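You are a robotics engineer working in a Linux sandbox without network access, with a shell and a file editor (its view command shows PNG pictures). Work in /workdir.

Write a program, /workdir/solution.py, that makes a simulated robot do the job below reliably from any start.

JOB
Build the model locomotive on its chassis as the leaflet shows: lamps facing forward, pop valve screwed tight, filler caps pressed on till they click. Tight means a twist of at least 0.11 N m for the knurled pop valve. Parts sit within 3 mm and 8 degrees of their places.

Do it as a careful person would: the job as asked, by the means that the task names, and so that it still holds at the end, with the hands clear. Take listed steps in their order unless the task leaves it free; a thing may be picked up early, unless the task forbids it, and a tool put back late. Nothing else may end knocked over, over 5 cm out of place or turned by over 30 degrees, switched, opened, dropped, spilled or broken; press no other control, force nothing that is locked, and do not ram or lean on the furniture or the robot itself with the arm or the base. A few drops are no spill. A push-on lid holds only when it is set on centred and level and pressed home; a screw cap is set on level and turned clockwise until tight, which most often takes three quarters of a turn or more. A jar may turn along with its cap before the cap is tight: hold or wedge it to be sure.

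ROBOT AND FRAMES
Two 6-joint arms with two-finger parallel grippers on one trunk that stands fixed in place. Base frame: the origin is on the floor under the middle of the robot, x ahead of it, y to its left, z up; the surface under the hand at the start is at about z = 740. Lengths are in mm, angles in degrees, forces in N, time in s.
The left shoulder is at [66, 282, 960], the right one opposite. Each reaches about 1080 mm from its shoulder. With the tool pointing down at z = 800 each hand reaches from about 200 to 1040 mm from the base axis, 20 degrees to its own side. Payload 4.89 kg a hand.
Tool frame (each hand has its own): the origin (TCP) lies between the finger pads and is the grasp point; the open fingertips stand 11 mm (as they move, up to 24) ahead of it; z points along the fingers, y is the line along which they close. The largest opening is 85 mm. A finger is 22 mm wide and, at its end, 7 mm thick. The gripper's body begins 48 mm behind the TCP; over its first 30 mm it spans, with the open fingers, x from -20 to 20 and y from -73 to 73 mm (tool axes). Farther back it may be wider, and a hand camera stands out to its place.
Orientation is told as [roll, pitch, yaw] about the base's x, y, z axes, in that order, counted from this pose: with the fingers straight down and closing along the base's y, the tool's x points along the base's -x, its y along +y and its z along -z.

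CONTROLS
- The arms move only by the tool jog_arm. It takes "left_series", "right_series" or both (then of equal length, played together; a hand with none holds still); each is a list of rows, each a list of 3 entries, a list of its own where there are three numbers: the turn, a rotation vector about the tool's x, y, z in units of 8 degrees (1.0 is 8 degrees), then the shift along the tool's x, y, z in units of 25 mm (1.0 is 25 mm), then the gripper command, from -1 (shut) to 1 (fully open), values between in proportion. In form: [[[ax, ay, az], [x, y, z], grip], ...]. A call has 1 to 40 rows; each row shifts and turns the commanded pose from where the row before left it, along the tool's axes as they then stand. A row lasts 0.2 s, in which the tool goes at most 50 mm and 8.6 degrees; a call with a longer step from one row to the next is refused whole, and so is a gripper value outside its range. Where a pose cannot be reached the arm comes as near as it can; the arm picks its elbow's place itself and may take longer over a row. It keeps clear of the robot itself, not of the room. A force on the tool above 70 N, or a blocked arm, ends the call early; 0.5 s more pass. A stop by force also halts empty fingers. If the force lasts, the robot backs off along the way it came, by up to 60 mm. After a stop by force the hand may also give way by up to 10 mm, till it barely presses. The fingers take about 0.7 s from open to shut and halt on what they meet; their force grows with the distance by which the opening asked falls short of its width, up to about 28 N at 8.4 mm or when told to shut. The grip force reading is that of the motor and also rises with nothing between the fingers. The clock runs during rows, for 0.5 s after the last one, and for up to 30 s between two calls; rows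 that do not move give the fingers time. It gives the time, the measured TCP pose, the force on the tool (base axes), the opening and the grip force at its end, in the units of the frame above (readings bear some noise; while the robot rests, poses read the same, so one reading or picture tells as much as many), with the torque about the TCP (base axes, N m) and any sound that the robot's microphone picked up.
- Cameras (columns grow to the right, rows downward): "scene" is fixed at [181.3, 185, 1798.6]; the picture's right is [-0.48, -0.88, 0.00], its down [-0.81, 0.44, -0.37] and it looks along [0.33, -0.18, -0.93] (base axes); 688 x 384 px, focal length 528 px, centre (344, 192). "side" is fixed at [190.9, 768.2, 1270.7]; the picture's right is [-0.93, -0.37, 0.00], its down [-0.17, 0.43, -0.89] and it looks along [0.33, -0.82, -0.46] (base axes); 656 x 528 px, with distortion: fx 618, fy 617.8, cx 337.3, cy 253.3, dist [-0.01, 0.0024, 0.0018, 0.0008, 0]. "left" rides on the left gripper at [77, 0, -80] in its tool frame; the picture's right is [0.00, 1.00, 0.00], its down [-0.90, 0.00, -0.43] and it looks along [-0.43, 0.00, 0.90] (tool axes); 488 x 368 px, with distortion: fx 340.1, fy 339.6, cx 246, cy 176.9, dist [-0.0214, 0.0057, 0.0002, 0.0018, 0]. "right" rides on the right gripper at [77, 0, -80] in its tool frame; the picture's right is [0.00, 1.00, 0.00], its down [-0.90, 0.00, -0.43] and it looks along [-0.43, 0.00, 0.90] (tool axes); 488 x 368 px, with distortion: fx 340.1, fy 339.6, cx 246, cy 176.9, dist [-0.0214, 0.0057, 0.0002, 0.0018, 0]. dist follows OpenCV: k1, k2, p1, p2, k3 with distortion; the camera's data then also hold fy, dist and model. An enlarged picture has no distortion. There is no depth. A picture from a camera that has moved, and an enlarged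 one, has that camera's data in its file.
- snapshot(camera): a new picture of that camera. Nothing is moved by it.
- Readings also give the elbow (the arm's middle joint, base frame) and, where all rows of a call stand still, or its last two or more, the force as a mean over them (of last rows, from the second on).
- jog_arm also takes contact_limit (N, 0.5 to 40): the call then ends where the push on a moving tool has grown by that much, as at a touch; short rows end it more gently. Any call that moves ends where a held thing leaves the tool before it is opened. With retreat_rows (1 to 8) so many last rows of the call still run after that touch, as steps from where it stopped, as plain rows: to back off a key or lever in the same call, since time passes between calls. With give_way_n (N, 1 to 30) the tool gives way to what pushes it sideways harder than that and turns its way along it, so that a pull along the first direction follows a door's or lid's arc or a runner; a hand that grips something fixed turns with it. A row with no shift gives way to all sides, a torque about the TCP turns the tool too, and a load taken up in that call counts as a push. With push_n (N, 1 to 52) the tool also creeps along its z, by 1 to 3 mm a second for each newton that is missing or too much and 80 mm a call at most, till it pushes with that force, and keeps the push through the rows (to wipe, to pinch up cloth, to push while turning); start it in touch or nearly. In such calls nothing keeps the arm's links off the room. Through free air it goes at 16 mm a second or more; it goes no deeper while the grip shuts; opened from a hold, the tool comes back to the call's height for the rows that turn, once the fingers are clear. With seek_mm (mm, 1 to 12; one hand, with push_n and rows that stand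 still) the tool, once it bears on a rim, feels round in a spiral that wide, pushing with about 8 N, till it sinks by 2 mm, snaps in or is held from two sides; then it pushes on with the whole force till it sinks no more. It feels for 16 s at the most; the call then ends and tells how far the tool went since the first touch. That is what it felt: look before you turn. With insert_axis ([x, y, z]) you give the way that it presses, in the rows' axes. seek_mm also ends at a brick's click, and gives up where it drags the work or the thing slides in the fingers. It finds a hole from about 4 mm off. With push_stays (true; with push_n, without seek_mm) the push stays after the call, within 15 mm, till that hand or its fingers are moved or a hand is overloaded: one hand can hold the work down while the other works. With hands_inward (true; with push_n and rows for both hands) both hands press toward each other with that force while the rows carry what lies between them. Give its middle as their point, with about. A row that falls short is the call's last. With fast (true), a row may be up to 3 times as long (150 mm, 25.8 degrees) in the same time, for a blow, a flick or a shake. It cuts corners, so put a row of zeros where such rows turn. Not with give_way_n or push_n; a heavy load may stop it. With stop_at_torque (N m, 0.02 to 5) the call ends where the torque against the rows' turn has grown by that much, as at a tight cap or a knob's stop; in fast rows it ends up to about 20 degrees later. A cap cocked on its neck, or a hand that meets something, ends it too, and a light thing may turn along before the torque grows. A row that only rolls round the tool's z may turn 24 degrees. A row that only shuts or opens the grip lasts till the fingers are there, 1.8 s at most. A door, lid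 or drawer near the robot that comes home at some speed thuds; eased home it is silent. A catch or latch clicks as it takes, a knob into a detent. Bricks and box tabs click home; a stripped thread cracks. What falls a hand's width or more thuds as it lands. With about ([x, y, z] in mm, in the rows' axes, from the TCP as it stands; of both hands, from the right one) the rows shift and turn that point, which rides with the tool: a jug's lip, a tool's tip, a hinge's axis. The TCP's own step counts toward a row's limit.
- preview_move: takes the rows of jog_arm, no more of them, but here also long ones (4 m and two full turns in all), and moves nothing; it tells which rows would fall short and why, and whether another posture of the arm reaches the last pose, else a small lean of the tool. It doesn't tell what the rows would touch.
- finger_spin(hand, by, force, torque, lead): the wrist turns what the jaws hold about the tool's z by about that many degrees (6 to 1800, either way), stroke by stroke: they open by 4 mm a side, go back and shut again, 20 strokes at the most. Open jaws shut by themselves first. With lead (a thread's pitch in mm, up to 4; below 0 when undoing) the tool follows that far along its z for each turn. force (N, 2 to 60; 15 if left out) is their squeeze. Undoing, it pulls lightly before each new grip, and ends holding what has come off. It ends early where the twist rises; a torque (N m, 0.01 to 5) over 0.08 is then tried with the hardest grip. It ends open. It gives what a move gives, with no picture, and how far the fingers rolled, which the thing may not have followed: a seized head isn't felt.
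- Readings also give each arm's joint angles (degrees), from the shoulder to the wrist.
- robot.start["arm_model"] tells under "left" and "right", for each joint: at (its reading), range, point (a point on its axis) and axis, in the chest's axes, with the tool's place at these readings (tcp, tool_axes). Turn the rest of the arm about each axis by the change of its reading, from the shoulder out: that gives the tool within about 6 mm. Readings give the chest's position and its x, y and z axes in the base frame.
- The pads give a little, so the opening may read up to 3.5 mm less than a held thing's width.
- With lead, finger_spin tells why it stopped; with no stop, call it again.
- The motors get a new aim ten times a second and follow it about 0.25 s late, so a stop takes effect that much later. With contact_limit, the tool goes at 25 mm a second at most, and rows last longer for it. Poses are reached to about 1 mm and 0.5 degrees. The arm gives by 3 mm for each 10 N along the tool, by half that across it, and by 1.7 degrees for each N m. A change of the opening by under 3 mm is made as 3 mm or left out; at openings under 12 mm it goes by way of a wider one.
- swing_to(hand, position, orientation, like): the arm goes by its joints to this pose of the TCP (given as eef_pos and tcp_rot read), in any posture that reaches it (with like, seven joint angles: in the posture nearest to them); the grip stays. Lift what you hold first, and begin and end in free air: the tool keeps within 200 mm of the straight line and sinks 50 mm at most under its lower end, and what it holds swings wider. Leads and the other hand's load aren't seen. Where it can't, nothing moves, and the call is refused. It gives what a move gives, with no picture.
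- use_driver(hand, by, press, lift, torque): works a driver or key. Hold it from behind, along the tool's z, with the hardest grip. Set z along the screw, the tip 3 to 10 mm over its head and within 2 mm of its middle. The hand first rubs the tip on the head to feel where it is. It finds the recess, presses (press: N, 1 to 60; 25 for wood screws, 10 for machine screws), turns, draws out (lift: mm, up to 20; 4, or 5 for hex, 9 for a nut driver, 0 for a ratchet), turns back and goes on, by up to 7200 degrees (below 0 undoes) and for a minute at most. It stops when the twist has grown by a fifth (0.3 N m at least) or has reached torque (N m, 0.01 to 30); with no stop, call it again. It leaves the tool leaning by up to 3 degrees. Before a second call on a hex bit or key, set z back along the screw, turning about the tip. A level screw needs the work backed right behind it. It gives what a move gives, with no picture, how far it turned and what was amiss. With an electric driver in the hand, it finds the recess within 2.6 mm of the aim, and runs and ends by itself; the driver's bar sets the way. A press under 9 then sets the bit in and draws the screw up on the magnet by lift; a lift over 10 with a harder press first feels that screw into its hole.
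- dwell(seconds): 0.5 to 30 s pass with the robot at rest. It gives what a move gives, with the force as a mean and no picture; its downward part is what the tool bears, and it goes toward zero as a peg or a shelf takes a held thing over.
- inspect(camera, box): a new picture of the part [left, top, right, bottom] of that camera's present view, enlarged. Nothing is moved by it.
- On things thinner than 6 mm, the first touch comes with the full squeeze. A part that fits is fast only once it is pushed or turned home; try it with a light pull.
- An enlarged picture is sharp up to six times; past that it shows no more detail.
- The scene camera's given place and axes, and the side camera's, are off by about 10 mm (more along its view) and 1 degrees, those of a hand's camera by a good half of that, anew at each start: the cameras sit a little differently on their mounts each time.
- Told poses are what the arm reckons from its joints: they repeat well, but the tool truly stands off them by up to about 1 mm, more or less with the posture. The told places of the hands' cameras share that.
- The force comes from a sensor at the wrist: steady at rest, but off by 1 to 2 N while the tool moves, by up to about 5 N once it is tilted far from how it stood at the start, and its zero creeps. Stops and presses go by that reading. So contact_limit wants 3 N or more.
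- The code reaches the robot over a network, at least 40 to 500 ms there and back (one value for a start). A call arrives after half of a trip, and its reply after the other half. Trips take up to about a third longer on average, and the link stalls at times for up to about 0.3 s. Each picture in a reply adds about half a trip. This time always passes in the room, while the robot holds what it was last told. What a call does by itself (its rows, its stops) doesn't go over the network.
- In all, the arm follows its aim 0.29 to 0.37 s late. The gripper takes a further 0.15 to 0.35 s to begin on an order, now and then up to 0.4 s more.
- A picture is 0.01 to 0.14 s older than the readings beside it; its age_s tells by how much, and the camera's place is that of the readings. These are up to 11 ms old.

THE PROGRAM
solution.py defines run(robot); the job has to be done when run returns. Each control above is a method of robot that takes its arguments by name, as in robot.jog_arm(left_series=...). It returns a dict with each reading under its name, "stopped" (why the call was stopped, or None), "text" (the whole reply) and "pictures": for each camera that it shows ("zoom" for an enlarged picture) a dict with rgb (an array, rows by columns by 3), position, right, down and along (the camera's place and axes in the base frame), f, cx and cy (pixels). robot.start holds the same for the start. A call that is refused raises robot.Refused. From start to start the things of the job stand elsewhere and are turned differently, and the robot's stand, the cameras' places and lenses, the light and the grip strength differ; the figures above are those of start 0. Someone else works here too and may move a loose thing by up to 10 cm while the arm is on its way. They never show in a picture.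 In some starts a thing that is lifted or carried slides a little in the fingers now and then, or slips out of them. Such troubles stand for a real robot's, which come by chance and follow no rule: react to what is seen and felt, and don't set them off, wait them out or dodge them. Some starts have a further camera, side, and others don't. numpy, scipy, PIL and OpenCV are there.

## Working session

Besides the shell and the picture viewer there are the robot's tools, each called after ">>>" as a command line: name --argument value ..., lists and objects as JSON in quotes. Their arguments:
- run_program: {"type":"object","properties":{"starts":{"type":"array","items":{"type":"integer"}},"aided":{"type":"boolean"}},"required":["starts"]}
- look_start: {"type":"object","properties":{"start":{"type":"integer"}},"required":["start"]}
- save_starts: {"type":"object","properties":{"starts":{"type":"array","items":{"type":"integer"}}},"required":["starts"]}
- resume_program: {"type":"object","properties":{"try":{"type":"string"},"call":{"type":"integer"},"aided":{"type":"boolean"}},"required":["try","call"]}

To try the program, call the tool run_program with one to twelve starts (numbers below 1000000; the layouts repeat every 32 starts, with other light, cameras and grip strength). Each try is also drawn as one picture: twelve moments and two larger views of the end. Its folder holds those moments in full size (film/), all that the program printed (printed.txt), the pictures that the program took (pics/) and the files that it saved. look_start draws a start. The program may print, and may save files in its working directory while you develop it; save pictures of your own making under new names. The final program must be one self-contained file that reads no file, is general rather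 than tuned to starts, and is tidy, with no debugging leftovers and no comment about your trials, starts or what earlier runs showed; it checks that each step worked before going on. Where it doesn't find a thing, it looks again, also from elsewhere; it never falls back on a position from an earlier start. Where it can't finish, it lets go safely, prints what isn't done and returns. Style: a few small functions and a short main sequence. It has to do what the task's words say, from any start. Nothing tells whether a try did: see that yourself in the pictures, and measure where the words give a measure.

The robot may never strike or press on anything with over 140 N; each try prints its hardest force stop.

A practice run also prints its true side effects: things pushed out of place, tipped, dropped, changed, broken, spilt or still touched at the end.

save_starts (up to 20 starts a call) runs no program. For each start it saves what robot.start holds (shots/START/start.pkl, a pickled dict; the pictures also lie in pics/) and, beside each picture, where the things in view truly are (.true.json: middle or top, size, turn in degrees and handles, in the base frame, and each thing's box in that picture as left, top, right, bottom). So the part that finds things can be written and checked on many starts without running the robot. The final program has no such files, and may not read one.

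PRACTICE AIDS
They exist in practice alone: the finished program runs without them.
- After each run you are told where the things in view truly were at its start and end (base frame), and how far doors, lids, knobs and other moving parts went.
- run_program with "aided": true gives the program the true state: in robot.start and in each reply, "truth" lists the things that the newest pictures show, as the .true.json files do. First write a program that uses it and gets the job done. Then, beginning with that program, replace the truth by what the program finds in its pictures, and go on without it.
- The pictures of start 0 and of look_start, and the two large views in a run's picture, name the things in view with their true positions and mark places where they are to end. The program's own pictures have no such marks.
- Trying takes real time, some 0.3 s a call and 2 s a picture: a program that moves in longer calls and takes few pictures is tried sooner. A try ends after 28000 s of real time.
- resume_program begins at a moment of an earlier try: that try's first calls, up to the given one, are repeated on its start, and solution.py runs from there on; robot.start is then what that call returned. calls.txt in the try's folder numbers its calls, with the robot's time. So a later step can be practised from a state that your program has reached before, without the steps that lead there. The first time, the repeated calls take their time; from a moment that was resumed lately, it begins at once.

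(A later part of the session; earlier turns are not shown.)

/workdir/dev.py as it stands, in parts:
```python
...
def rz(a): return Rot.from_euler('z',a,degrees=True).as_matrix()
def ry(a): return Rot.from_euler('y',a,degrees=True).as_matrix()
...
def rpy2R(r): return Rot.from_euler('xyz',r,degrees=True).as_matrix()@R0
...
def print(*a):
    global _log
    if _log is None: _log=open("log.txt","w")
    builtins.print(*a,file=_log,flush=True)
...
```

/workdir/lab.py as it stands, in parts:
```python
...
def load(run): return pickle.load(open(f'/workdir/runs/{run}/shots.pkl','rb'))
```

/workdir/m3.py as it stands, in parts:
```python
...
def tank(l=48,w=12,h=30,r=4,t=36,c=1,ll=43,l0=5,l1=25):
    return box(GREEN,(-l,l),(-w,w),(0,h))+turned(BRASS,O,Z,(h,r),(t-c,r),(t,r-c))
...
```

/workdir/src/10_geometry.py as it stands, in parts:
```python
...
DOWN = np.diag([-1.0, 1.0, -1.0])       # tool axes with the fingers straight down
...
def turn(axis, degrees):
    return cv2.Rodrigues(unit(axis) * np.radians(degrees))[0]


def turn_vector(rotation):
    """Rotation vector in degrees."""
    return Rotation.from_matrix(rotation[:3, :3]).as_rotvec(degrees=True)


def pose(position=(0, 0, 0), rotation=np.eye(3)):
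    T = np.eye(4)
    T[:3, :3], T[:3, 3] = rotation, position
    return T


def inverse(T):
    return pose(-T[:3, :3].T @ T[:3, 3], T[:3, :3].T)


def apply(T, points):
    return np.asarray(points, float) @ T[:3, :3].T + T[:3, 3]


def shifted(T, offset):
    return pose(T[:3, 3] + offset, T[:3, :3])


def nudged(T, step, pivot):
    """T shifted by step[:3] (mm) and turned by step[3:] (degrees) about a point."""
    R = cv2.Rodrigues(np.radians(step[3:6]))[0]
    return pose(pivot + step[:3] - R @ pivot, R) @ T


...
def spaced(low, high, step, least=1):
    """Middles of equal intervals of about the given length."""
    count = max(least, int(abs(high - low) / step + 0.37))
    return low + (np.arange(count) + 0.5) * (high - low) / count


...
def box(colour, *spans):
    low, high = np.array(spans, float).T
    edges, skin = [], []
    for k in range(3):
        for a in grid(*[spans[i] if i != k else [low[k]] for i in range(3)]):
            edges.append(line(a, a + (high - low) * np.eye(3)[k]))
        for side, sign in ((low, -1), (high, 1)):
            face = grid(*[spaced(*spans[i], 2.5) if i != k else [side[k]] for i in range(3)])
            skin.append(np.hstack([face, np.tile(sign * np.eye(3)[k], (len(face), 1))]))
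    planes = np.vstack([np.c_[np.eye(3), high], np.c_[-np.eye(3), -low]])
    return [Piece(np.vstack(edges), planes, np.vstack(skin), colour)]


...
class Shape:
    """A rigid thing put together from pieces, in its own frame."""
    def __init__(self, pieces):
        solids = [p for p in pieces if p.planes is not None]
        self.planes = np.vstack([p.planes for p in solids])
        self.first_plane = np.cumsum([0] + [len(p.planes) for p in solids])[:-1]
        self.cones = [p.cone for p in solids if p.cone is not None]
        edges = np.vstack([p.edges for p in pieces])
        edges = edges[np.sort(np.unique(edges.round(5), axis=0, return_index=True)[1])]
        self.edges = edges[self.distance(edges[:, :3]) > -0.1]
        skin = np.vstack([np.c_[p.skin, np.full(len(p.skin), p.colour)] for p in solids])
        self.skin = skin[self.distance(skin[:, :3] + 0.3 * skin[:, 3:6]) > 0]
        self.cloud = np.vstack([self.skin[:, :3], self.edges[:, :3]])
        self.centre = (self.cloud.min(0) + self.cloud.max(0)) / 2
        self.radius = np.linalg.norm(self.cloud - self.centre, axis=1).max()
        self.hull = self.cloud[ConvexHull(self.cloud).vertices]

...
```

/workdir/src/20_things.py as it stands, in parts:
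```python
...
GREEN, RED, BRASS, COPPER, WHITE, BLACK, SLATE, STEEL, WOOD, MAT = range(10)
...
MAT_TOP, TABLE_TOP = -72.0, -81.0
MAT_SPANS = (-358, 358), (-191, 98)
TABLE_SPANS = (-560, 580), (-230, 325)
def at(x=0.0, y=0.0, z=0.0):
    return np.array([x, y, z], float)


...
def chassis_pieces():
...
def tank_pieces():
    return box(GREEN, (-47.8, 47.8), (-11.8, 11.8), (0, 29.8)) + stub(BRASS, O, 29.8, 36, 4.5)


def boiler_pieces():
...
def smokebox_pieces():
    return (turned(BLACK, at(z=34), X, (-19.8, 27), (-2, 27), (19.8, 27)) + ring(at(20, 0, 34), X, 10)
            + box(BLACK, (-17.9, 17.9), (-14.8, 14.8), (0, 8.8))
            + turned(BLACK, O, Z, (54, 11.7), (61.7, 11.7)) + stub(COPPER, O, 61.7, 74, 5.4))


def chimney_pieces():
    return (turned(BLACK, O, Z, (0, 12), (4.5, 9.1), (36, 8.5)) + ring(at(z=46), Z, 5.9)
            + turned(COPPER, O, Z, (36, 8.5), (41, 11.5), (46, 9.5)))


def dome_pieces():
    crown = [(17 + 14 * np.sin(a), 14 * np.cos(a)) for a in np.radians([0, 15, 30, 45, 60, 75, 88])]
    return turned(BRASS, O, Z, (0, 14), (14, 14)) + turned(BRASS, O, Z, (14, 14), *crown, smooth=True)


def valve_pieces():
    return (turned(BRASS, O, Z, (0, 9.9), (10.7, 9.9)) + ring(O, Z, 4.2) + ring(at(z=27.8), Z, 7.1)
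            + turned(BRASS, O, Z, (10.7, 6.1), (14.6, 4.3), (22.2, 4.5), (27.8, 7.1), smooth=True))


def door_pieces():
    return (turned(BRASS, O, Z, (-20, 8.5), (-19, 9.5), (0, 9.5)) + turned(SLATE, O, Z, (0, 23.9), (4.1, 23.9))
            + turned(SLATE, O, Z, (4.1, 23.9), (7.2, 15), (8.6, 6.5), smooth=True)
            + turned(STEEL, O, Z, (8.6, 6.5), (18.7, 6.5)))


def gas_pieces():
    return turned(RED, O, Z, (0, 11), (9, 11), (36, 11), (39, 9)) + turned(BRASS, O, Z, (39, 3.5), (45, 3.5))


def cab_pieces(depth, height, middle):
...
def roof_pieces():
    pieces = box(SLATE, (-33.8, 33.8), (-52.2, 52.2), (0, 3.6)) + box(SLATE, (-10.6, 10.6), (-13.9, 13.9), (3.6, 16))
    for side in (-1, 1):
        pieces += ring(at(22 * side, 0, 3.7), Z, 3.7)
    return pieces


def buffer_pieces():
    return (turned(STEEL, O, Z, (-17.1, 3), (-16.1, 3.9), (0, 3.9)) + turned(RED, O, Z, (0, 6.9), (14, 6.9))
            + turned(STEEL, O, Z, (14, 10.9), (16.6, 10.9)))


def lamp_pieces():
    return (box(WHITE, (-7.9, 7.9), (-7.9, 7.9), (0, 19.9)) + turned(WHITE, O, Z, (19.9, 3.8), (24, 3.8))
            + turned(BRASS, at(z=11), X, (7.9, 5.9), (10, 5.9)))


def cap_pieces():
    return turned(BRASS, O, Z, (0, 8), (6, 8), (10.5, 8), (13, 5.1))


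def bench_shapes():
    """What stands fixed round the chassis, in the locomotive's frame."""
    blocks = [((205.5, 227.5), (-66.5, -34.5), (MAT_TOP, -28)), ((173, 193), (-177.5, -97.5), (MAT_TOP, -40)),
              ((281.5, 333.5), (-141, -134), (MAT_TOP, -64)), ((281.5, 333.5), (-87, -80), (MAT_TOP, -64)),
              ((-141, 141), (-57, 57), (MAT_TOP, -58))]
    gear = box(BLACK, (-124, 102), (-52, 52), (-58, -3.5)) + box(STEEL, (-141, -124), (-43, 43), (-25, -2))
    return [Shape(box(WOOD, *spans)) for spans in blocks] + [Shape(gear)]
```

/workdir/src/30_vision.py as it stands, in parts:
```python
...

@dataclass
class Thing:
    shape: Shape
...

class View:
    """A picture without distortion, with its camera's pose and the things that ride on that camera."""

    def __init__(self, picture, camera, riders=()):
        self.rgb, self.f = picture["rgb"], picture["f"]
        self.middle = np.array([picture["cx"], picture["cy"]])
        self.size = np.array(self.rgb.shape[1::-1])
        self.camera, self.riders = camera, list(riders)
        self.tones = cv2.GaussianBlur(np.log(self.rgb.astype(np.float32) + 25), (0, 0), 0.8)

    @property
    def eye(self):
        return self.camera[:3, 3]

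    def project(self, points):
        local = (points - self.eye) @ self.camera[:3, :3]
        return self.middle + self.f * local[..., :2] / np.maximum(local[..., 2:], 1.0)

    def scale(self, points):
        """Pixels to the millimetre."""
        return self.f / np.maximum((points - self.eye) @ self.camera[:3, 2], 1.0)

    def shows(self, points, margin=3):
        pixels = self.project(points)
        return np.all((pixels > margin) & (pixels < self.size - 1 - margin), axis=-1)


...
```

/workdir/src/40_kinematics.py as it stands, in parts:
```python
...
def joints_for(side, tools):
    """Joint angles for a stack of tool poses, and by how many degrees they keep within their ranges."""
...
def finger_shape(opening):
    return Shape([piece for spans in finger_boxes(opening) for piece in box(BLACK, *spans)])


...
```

View /workdir/v/a.png

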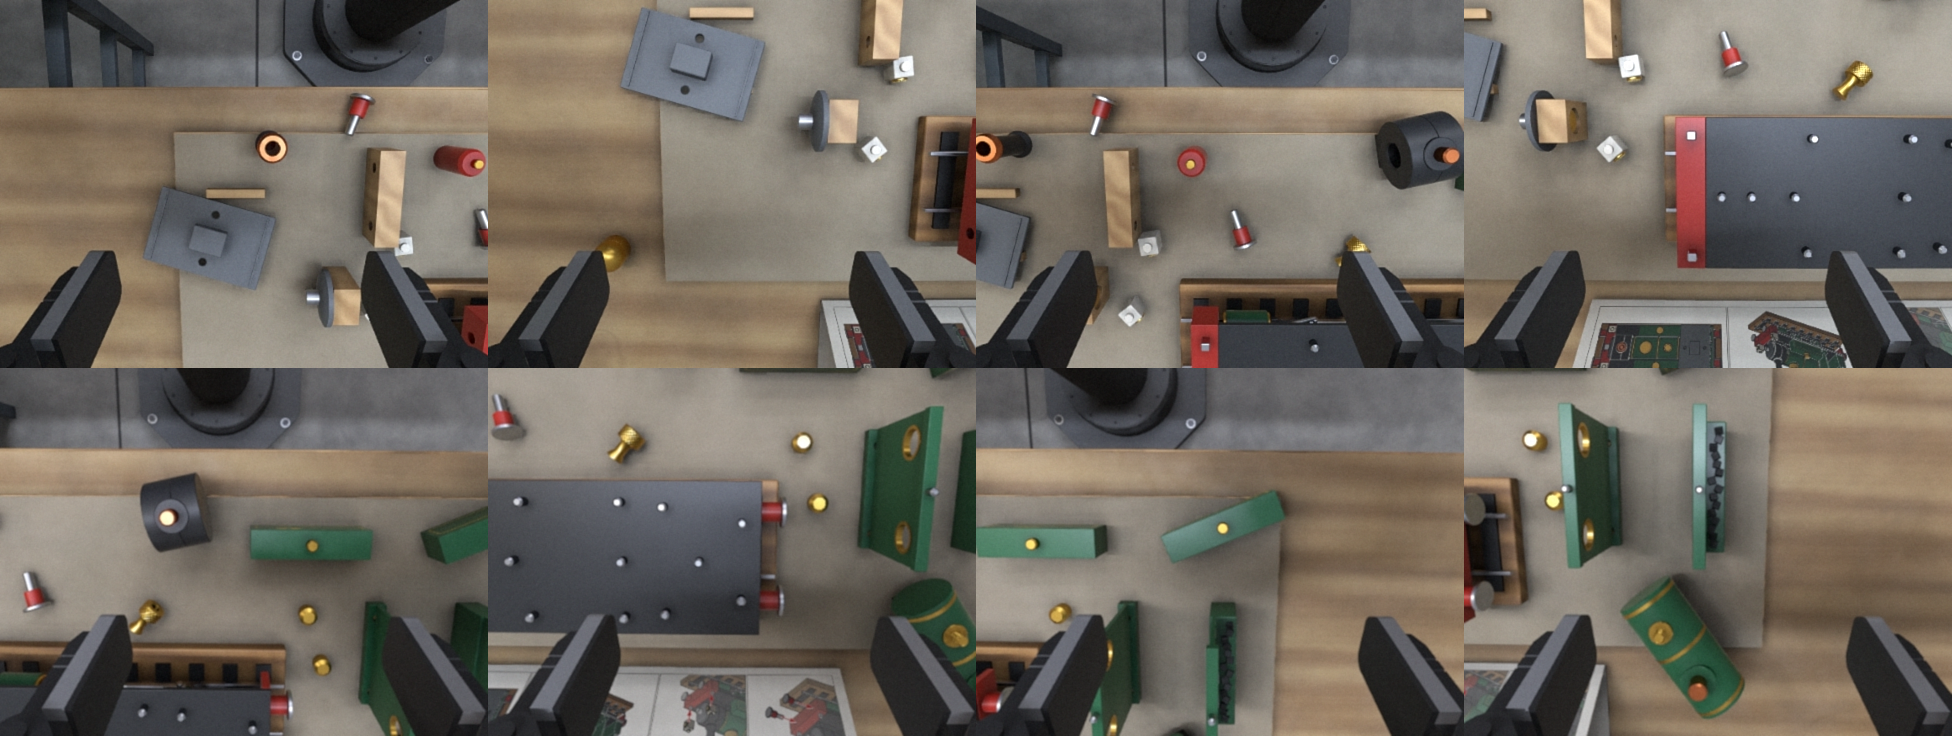

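View /workdir/v/b.png

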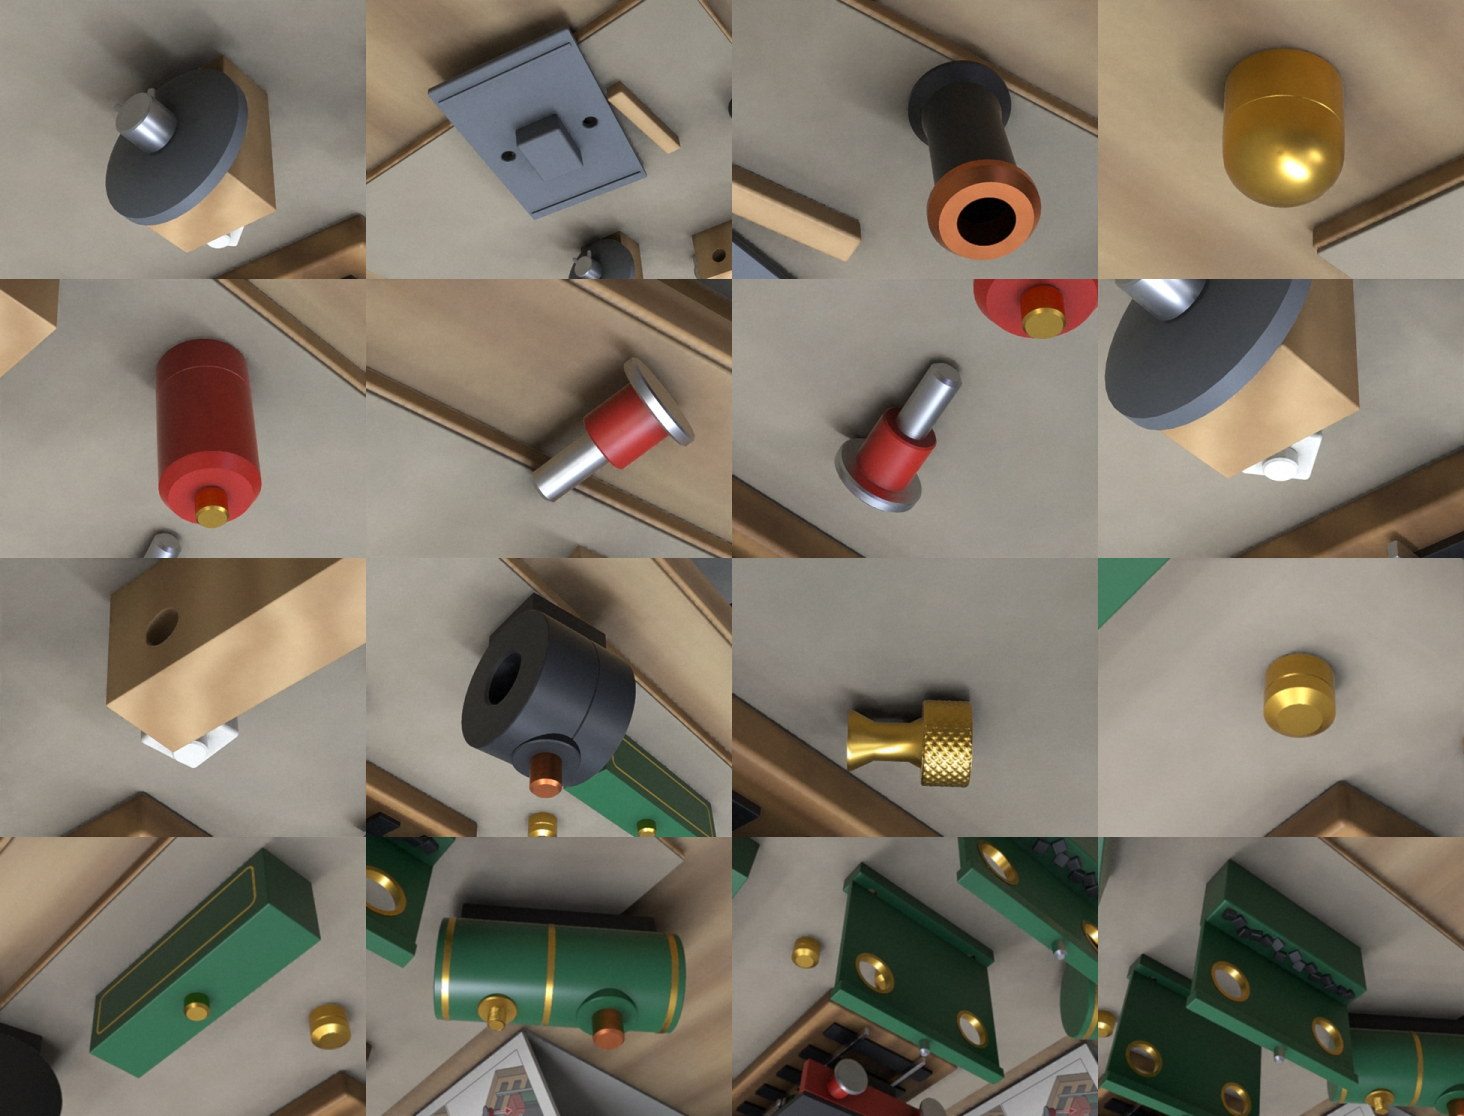

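```bash
cd /workdir; python3 - <<'EOF'
import re
p='src/10_geometry.py'; s=open(p).read()
s=s.replace("""    edges, skin = [], []
    for k in range(3):""","""    edges, skin = [], []
    step = max(2.5, (high - low).max() / 60)
    for k in range(3):""")
s=s.replace("spaced(*spans[i], 2.5) if i != k","spaced(*spans[i], step) if i != k")
s=s.replace("""        self.centre = (self.cloud.min(0) + self.cloud.max(0)) / 2
""","""        self.centre, self.half = (self.cloud.min(0) + self.cloud.max(0)) / 2, np.ptp(self.cloud, axis=0) / 2
""")
s=s.replace('''def inverse(T):''','''def poses(positions, rotations):
    T = np.tile(np.eye(4), (len(rotations), 1, 1))
    T[:, :3, :3], T[:, :3, 3] = rotations, positions
    return T


def inverse(T):''')
s=s.replace('''def nudged(T''','''def advanced(T, way):
    """T moved along its own z."""
    return shifted(T, way * T[:3, 2])


def nudged(T''')
s+='''

@dataclass(eq=False)
class Thing:
    shape: Shape
    pose: np.ndarray

    @property
    def centre(self):
        return apply(self.pose, self.shape.centre)

    def distance(self, points):
        return self.shape.distance(apply(inverse(self.pose), points))
'''
open(p,'w').write(s)
p='src/30_vision.py'; s=open(p).read()
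a=s.index('@dataclass\nclass Thing'); b=s.index('class View')
s=s[:a]+s[b:]
open(p,'w').write(s)
p='src/20_things.py'; s=open(p).read()
a=s.index('def bench_shapes')
s=s[:a]+'''def surroundings():
    """What stands fixed round the chassis, in the locomotive's frame."""
    blocks = [(WOOD, (205.5, 227.5), (-66.5, -34.5), (MAT_TOP, -28)), (WOOD, (173, 193), (-177.5, -97.5), (MAT_TOP, -40)),
              (WOOD, (281.5, 333.5), (-141, -134), (MAT_TOP, -64)), (WOOD, (281.5, 333.5), (-87, -80), (MAT_TOP, -64)),
              (WOOD, (-141, 141), (-57, 57), (MAT_TOP, -58)), (BLACK, (-124, 102), (-52, 52), (-58, -3.5)),
              (STEEL, (-141, -124), (-43, 43), (-25, -2)), (MAT, *MAT_SPANS, (TABLE_TOP, MAT_TOP)),
              (WOOD, *TABLE_SPANS, (-120, TABLE_TOP)), (WHITE, (-1200, 1200), (325, 400), (-120, 900))]
    leaflet = Thing(Shape(box(WHITE, (-212, 212), (0, 8), (0, 318))), pose(at(0, 121, TABLE_TOP + 2), turn(X, -32.6)))
    return [Thing(Shape(box(*block)), pose()) for block in blocks] + [leaflet]
'''
open(p,'w').write(s)
EOF
cat > src/25_kit.py <<'EOF'
class Kind(Shape):
    """A kind of part. It goes on along its own -z by `depth`, and looks the same `turns` times round that axis.

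    A pinch names the axis that the fingers close along and the spans of the faces that they meet."""

    def __init__(self, name, pieces, turns, depth, pinches):
        super().__init__(pieces)
        self.name, self.depth, self.pinches = name, depth, pinches
        self.twins = np.array([pose(O, turn(Z, 360 * k / turns)) for k in range(turns)])


def across(radius, low, high):
    return Y, (0, 0), (-radius, radius), (low, high)


ROUND = 24
CHASSIS = Shape(chassis_pieces())
TANK = Kind("side tank", tank_pieces(), 2, 8, [(Y, (-36, 36), (-11.8, 11.8), (0, 29.8))])
CAP = Kind("filler cap", cap_pieces(), ROUND, 6, [across(8, 0, 10.5)])
BOILER = Kind("boiler", boiler_pieces(), 1, 8, [(Y, (-45, 45), (-23.9, 23.9), (34, 34)),
                                                (X, (15.1, 28.9), (0, 0), (59, 71))])
SMOKEBOX = Kind("smokebox", smokebox_pieces(), 1, 8, [(Y, (-19.8, 19.8), (-27, 27), (34, 34)),
                                                      (X, (-19.8, 19.8), (-18, 18), (16, 54))])
CHIMNEY = Kind("chimney", chimney_pieces(), ROUND, 12, [across(8.8, 5, 36), across(11.5, 40, 42)])
DOME = Kind("dome", dome_pieces(), ROUND, 13, [across(14, 0, 17)])
VALVE = Kind("pop valve", valve_pieces(), ROUND, 9, [across(9.9, 0, 10.7)])
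DOOR = Kind("smokebox door", door_pieces(), ROUND, 20, [across(6.5, 8.6, 18.7), across(23.9, 0, 4.1), across(9.5, -19, 0)])
GAS = Kind("gas tank", gas_pieces(), ROUND, 8, [across(11, 0, 36)])
BUNKER = Kind("coal bunker", cab_pieces(10.7, 35, 7.2), 1, 8, [(X, (3.4, 11), (-36, 36), (84, 89.8))])
FRONT = Kind("cab front", cab_pieces(7.8, 9, 0), 2, 8, [(X, (-3.8, 3.8), (-36, 36), (84, 89.8))])
ROOF = Kind("cab roof", roof_pieces(), 2, 7, [(X, (-10.6, 10.6), (-13.9, 13.9), (3.6, 16)),
                                              (Y, (-10.6, 10.6), (-13.9, 13.9), (3.6, 16)),
                                              (X, (-33.8, 33.8), (-40, 40), (0, 3.6))])
BUFFER = Kind("buffer", buffer_pieces(), ROUND, 17, [across(6.9, 0, 14), across(10.9, 14, 16.6)])
LAMP = Kind("lamp", lamp_pieces(), 1, 9, [(Y, (-7.9, 7.9), (-7.9, 7.9), (0, 19.9)), (X, (-7.9, 10), (-4.5, 4.5), (6, 16))])


@dataclass(eq=False)
class Step:
    """A part's place in the locomotive's frame, and the step whose part carries it."""
    kind: Kind
    place: np.ndarray
    host: "Step" = None


def leaflet_steps():
    forward = turn(Y, 90)
    tanks = [Step(TANK, pose(at(0, y))) for y in (39, -39)]
    caps = [Step(CAP, shifted(tank.place, 29.8 * Z), tank) for tank in tanks]
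    boiler, smokebox, front = Step(BOILER, pose(at(5))), Step(SMOKEBOX, pose(at(81))), Step(FRONT, pose(at(-60)))
    return [*tanks, *caps, boiler, smokebox,
            Step(CHIMNEY, pose(at(81, 0, 61.8)), smokebox), Step(DOME, pose(at(27, 0, 58.9)), boiler),
            Step(VALVE, pose(at(-22, 0, 58.9)), boiler), Step(DOOR, pose(at(101, 0, 34), forward), smokebox),
            Step(GAS, pose(at(-83))), Step(BUNKER, pose(at(-111))), front, Step(ROOF, pose(at(-82, 0, 90))),
            *[Step(BUFFER, pose(at(122, y, -13.6), forward)) for y in (32, -32)],
            *[Step(LAMP, pose(at(111, y))) for y in (41, -41)]]
EOF
cat > src/50_hand.py <<'EOF'
class Setback(Exception):
    """Something did not go as planned."""


class Hand:
    """One arm with its gripper and camera."""

    def __init__(self, robot, side):
        self.robot, self.side = robot, side
        self.mount, self.bias = CAMERA_MOUNT, np.zeros(3)       # refined by calibrate()
        self.lens = robot.start["pictures"][side]
        self.load = None                                        # the held part and its pose in the tool's frame
        self.note(robot.start)
        self.asked = min(self.opening, OPEN)

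    def note(self, reply):
        rotation = Rotation.from_euler("xyz", reply[f"{self.side}_tcp_rot"], degrees=True).as_matrix() @ DOWN
        self.pose = pose(reply[f"{self.side}_eef_pos"] + self.bias, rotation)
        self.opening, self.force = reply[f"{self.side}_opening"], np.array(reply[f"{self.side}_contact_force"])
        if self.load:
            self.load[0].pose = self.pose @ self.load[1]
        return reply

    @property
    def joints(self):
        return joints_for(self.side, self.pose)[0]

    def rows(self, tools):
        steps = [inverse(a) @ b for a, b in zip([self.pose, *tools], tools)]
        grip = float(np.clip(2 * self.asked / OPEN - 1, -1, 1))
        return [[(turn_vector(step) / 8).tolist(), (step[:3, 3] / 25).tolist(), grip] for step in steps]

    def play(self, tools, **options):
        """Leads the tool through the poses, one row each; returns the last reply."""
        rows = self.rows(tools)
        for first in range(0, len(rows), 40):
            reply = self.note(self.robot.jog_arm(**{f"{self.side}_series": rows[first:first + 40]}, **options))
            if reply["stopped"]:
                break
        return reply

    def slide(self, target, step=10.0, **options):
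        """Goes straight to a pose nearby; tells whether nothing stopped it."""
        return not self.play(between(self.pose, target, step), **options)["stopped"]

    def set_fingers(self, opening):
        self.asked = opening
        self.play([self.pose])

    def push(self, direction, force, rows=5, **options):
        """Presses along a direction given in the base frame."""
        axis = (self.pose[:3, :3].T @ direction).tolist()
        return self.play([self.pose] * rows, push_n=force, insert_axis=axis, **options)

    def view(self, points=None):
        """A picture from the hand's camera, enlarged round the points."""
        size = np.array(self.lens["rgb"].shape[1::-1])
        low, high = np.zeros(2), size
        if points is not None:
            pixels = View(self.lens, self.pose @ self.mount).project(points)
            half = size / 2 * np.clip(((np.ptp(pixels, axis=0) + 24) / size).max(), 1 / 5, 1)
            middle = np.clip((pixels.min(0) + pixels.max(0)) / 2, half, size - half)
            low, high = middle - half, middle + half
        picture = self.robot.inspect(camera=self.side, box=np.r_[low, high].round().astype(int).tolist())["pictures"]["zoom"]
        fingers = Thing(finger_shape(round(self.opening)), self.pose)
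        return View(picture, self.camera_of(picture), [fingers])

    def camera_of(self, picture):
        """The true pose of the camera: an enlarged picture may look another way than the lens."""
        told = told_pose(picture)
        return pose(apply(self.pose, CAMERA_MOUNT[:3, 3]), told[:3, :3]) @ inverse(CAMERA_MOUNT) @ self.mount


def told_pose(picture):
    u, _, vt = np.linalg.svd(np.c_[picture["right"], picture["down"], picture["along"]])
    return pose(picture["position"], u @ vt)


def between(start, end, step, degrees=6.0):
    """Evenly spaced poses that lead from one pose to another."""
    shift, rotation = end[:3, 3] - start[:3, 3], turn_vector(end @ inverse(start))
    count = int(max(np.linalg.norm(shift) / step, np.linalg.norm(rotation) / degrees)) + 1
    return [nudged(start, np.r_[shift, rotation] * k / count, start[:3, 3]) for k in range(1, count + 1)]
EOF
export OMP_NUM_THREADS=1; python3 - <<'EOF'
import pickle,numpy as np
s=pickle.load(open('/workdir/runs/005_start14/shots.pkl','rb'))
import sys; sys.path.insert(0,'/workdir')
import dev
for p in s[:4]+s[33:35]:
    h=p['cam']; R=dev.rpy2R(p['read'][h+'_tcp_rot'])
    print(p['f'],p['cx'],p['cy'],p['rgb'].shape,(R.T@np.c_[p['right'],p['down'],p['along']]).round(4).tolist(), p['right'],p['position'])
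st=pickle.load(open('/workdir/shots/14/start.pkl','rb'))
print({k:v for k,v in st['pictures']['right'].items() if k!='rgb'})
print(st.keys())
EOF
```

```text
1265.6 246.1 187.7 (372, 488, 3) [[-0.0009, -0.903, -0.4297], [1.0, -0.001, 0.0], [-0.0004, -0.4297, 0.903]] [-0.      1.      0.0016] [ 429.  -257.1 1037.3]
1265.6 246.1 187.7 (372, 488, 3) [[-0.0008, -0.9028, -0.43], [1.0001, -0.0009, -0.0001], [-0.0002, -0.43, 0.9028]] [-7.657e-01  6.433e-01  5.000e-04] [ 302.1 -407.5  946.2]
1265.6 246.1 187.7 (372, 488, 3) [[-0.0015, -0.9025, -0.4307], [0.9999, -0.0014, -0.0005], [-0.0001, -0.4308, 0.9025]] [-0.8645 -0.5025  0.0023] [ 529.3 -429.1  943.8]
728.5 245.5 186.0 (372, 488, 3) [[-0.001, -0.9033, -0.429], [1.0, -0.0021, 0.0021], [-0.0028, -0.429, 0.9033]] [0.0046 1.     0.0037] [ 382.6 -360.1 1024. ]
1709.5 246.6 188.2 (372, 488, 3) [[-0.0021, -0.903, -0.4296], [1.0, -0.0009, -0.003], [0.0023, -0.4296, 0.903]] [2.4e-03 1.0e+00 2.0e-04] [ 393.6  130.8 1045.7]
1709.5 246.6 188.2 (372, 488, 3) [[0.0005, -0.9032, -0.4294], [1.0, 0.001, -0.0009], [0.0012, -0.4293, 0.9032]] [7.645e-01 6.446e-01 3.000e-04] [262.1 287.5 959.9]
{'position': array([ 570.9, -215. , 1128.2]), 'right': array([-3.e-04,  1.e+00, -2.e-04]), 'down': array([9.035e-01, 4.000e-04, 4.286e-01]), 'along': array([ 4.286e-01, -1.000e-04, -9.035e-01]), 'f': 340.1, 'cx': 246.0, 'cy': 176.9, 'fy': 339.6, 'dist': array([-0.0214,  0.0057,  0.0002,  0.0018,  0.    ]), 'model': 'radial', 'age_s': 0.024}
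dict_keys(['stopped', 'text', 'time_s', 'left_eef_pos', 'left_tcp_rot', 'left_contact_force', 'left_wrist_torque', 'left_opening', 'left_finger_force', 'left_joint angles', 'left_elbow', 'right_eef_pos', 'right_tcp_rot', 'right_contact_force', 'right_wrist_torque', 'right_opening', 'right_finger_force', 'right_joint angles', 'right_elbow', 'chest position', 'chest axes', 'pictures', 'arm_model'])
```

```bash
cd /workdir; export OMP_NUM_THREADS=1; python3 - <<'EOF'
import pickle,numpy as np,sys
sys.path.insert(0,'/workdir')
import dev
for r in ('006','007'):
  s=pickle.load(open(f'/workdir/runs/{r}_start14/shots.pkl','rb'))
  for p in s:
    h=p['cam']
    if h not in('left','right'): continue
    R=dev.rpy2R(p['read'][h+'_tcp_rot'])
    if abs(p['cx']-246)>20 or abs(p['cy']-186)>30: print(r,p['tag'],p['f'],p['cx'],p['cy'],p['rgb'].shape,(R.T@p['along']).round(3))
s=pickle.load(open(f'/workdir/runs/005_start14/shots.pkl','rb'))
for p in s[::3]+s[1::6]:
    h=p['cam'];R=dev.rpy2R(p['read'][h+'_tcp_rot'])
    Rc=np.c_[p['right'],p['down'],p['along']]@(dev.ry(-25.455)@dev.rz(90)).T
    print(h,(p['position']-p['read'][h+'_eef_pos']-Rc@[76.87,0,-80.07]).round(2), dev.Rot.from_matrix(Rc@R.T).as_rotvec(degrees=True).round(2))
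EOF
```

```text
007 fing 441.2 244.9 118.0 (372, 488, 3) [-0.429  0.     0.903]
007 fing 441.2 244.9 118.0 (372, 488, 3) [-0.429  0.     0.903]
007 fing 441.2 244.9 118.0 (372, 488, 3) [-0.429  0.     0.903]
007 fing 745.8 244.7 -50.9 (372, 488, 3) [-0.429  0.     0.903]
007 fing 745.8 244.7 -50.9 (372, 488, 3) [-0.429  0.     0.903]
007 fing 745.8 244.7 -50.9 (372, 488, 3) [-0.429  0.     0.903]
007 fing 745.8 244.7 -50.9 (372, 488, 3) [-0.429  0.     0.903]
007 fing 745.8 244.7 -50.9 (372, 488, 3) [-0.429  0.     0.903]
007 fing 745.8 244.7 -50.9 (372, 488, 3) [-0.429  0.     0.903]
007 fing 745.8 244.7 -50.9 (372, 488, 3) [-0.429  0.     0.903]
007 fing 441.2 244.9 118.0 (372, 488, 3) [-0.429  0.     0.903]
007 fing 441.2 244.9 118.0 (372, 488, 3) [-0.429  0.     0.903]
right [-0.56  1.67  0.78] [ 0.    0.01 -0.06]
right [-0.6   1.73  0.77] [ 0.12  0.05 -0.12]
right [-0.52  1.35  0.69] [ 0.07 -0.09 -0.04]
right [-0.2   1.72  0.1 ] [0.04 0.06 0.01]
right [-0.35  1.63  0.55] [ 0.1   0.14 -0.05]
right [-0.4   1.72  0.63] [0.04 0.07 0.01]
right [-0.62  1.8   0.99] [ 0.1  -0.03 -0.02]
right [-0.44  2.16  0.65] [0.05 0.04 0.05]
right [-0.15  1.61  0.55] [ 0.06  0.08 -0.07]
right [-0.86  1.75  0.61] [-0.03  0.14  0.01]
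right [-0.49  1.43  0.54] [-0.07  0.    0.01]
left [-1.31  0.44  0.33] [-0.17  0.01 -0.05]
left [-1.22  0.11  0.29] [ 0.   -0.03 -0.22]
left [-1.06  0.53 -0.66] [ 0.11  0.12 -0.01]
left [-1.4  -0.26  0.07] [ 0.01 -0.01  0.05]
left [-1.41  0.65  0.1 ] [ 0.07  0.   -0.02]
right [-0.35  1.68  1.08] [ 0.03  0.02 -0.04]
right [-0.64  2.02  0.81] [0.06 0.06 0.02]
right [-0.28  1.84  0.76] [-0.02  0.05 -0.04]
right [-0.41  2.12  0.9 ] [ 0.04  0.03 -0.03]
right [-0.33  1.72  0.41] [ 0.06  0.11 -0.06]
right [-0.69  1.8   0.61] [0.03 0.03 0.03]
left [-1.61  0.14  0.05] [ 0.    0.01 -0.01]
left [-1.41 -0.07  0.05] [ 0.07  0.01 -0.04]
```

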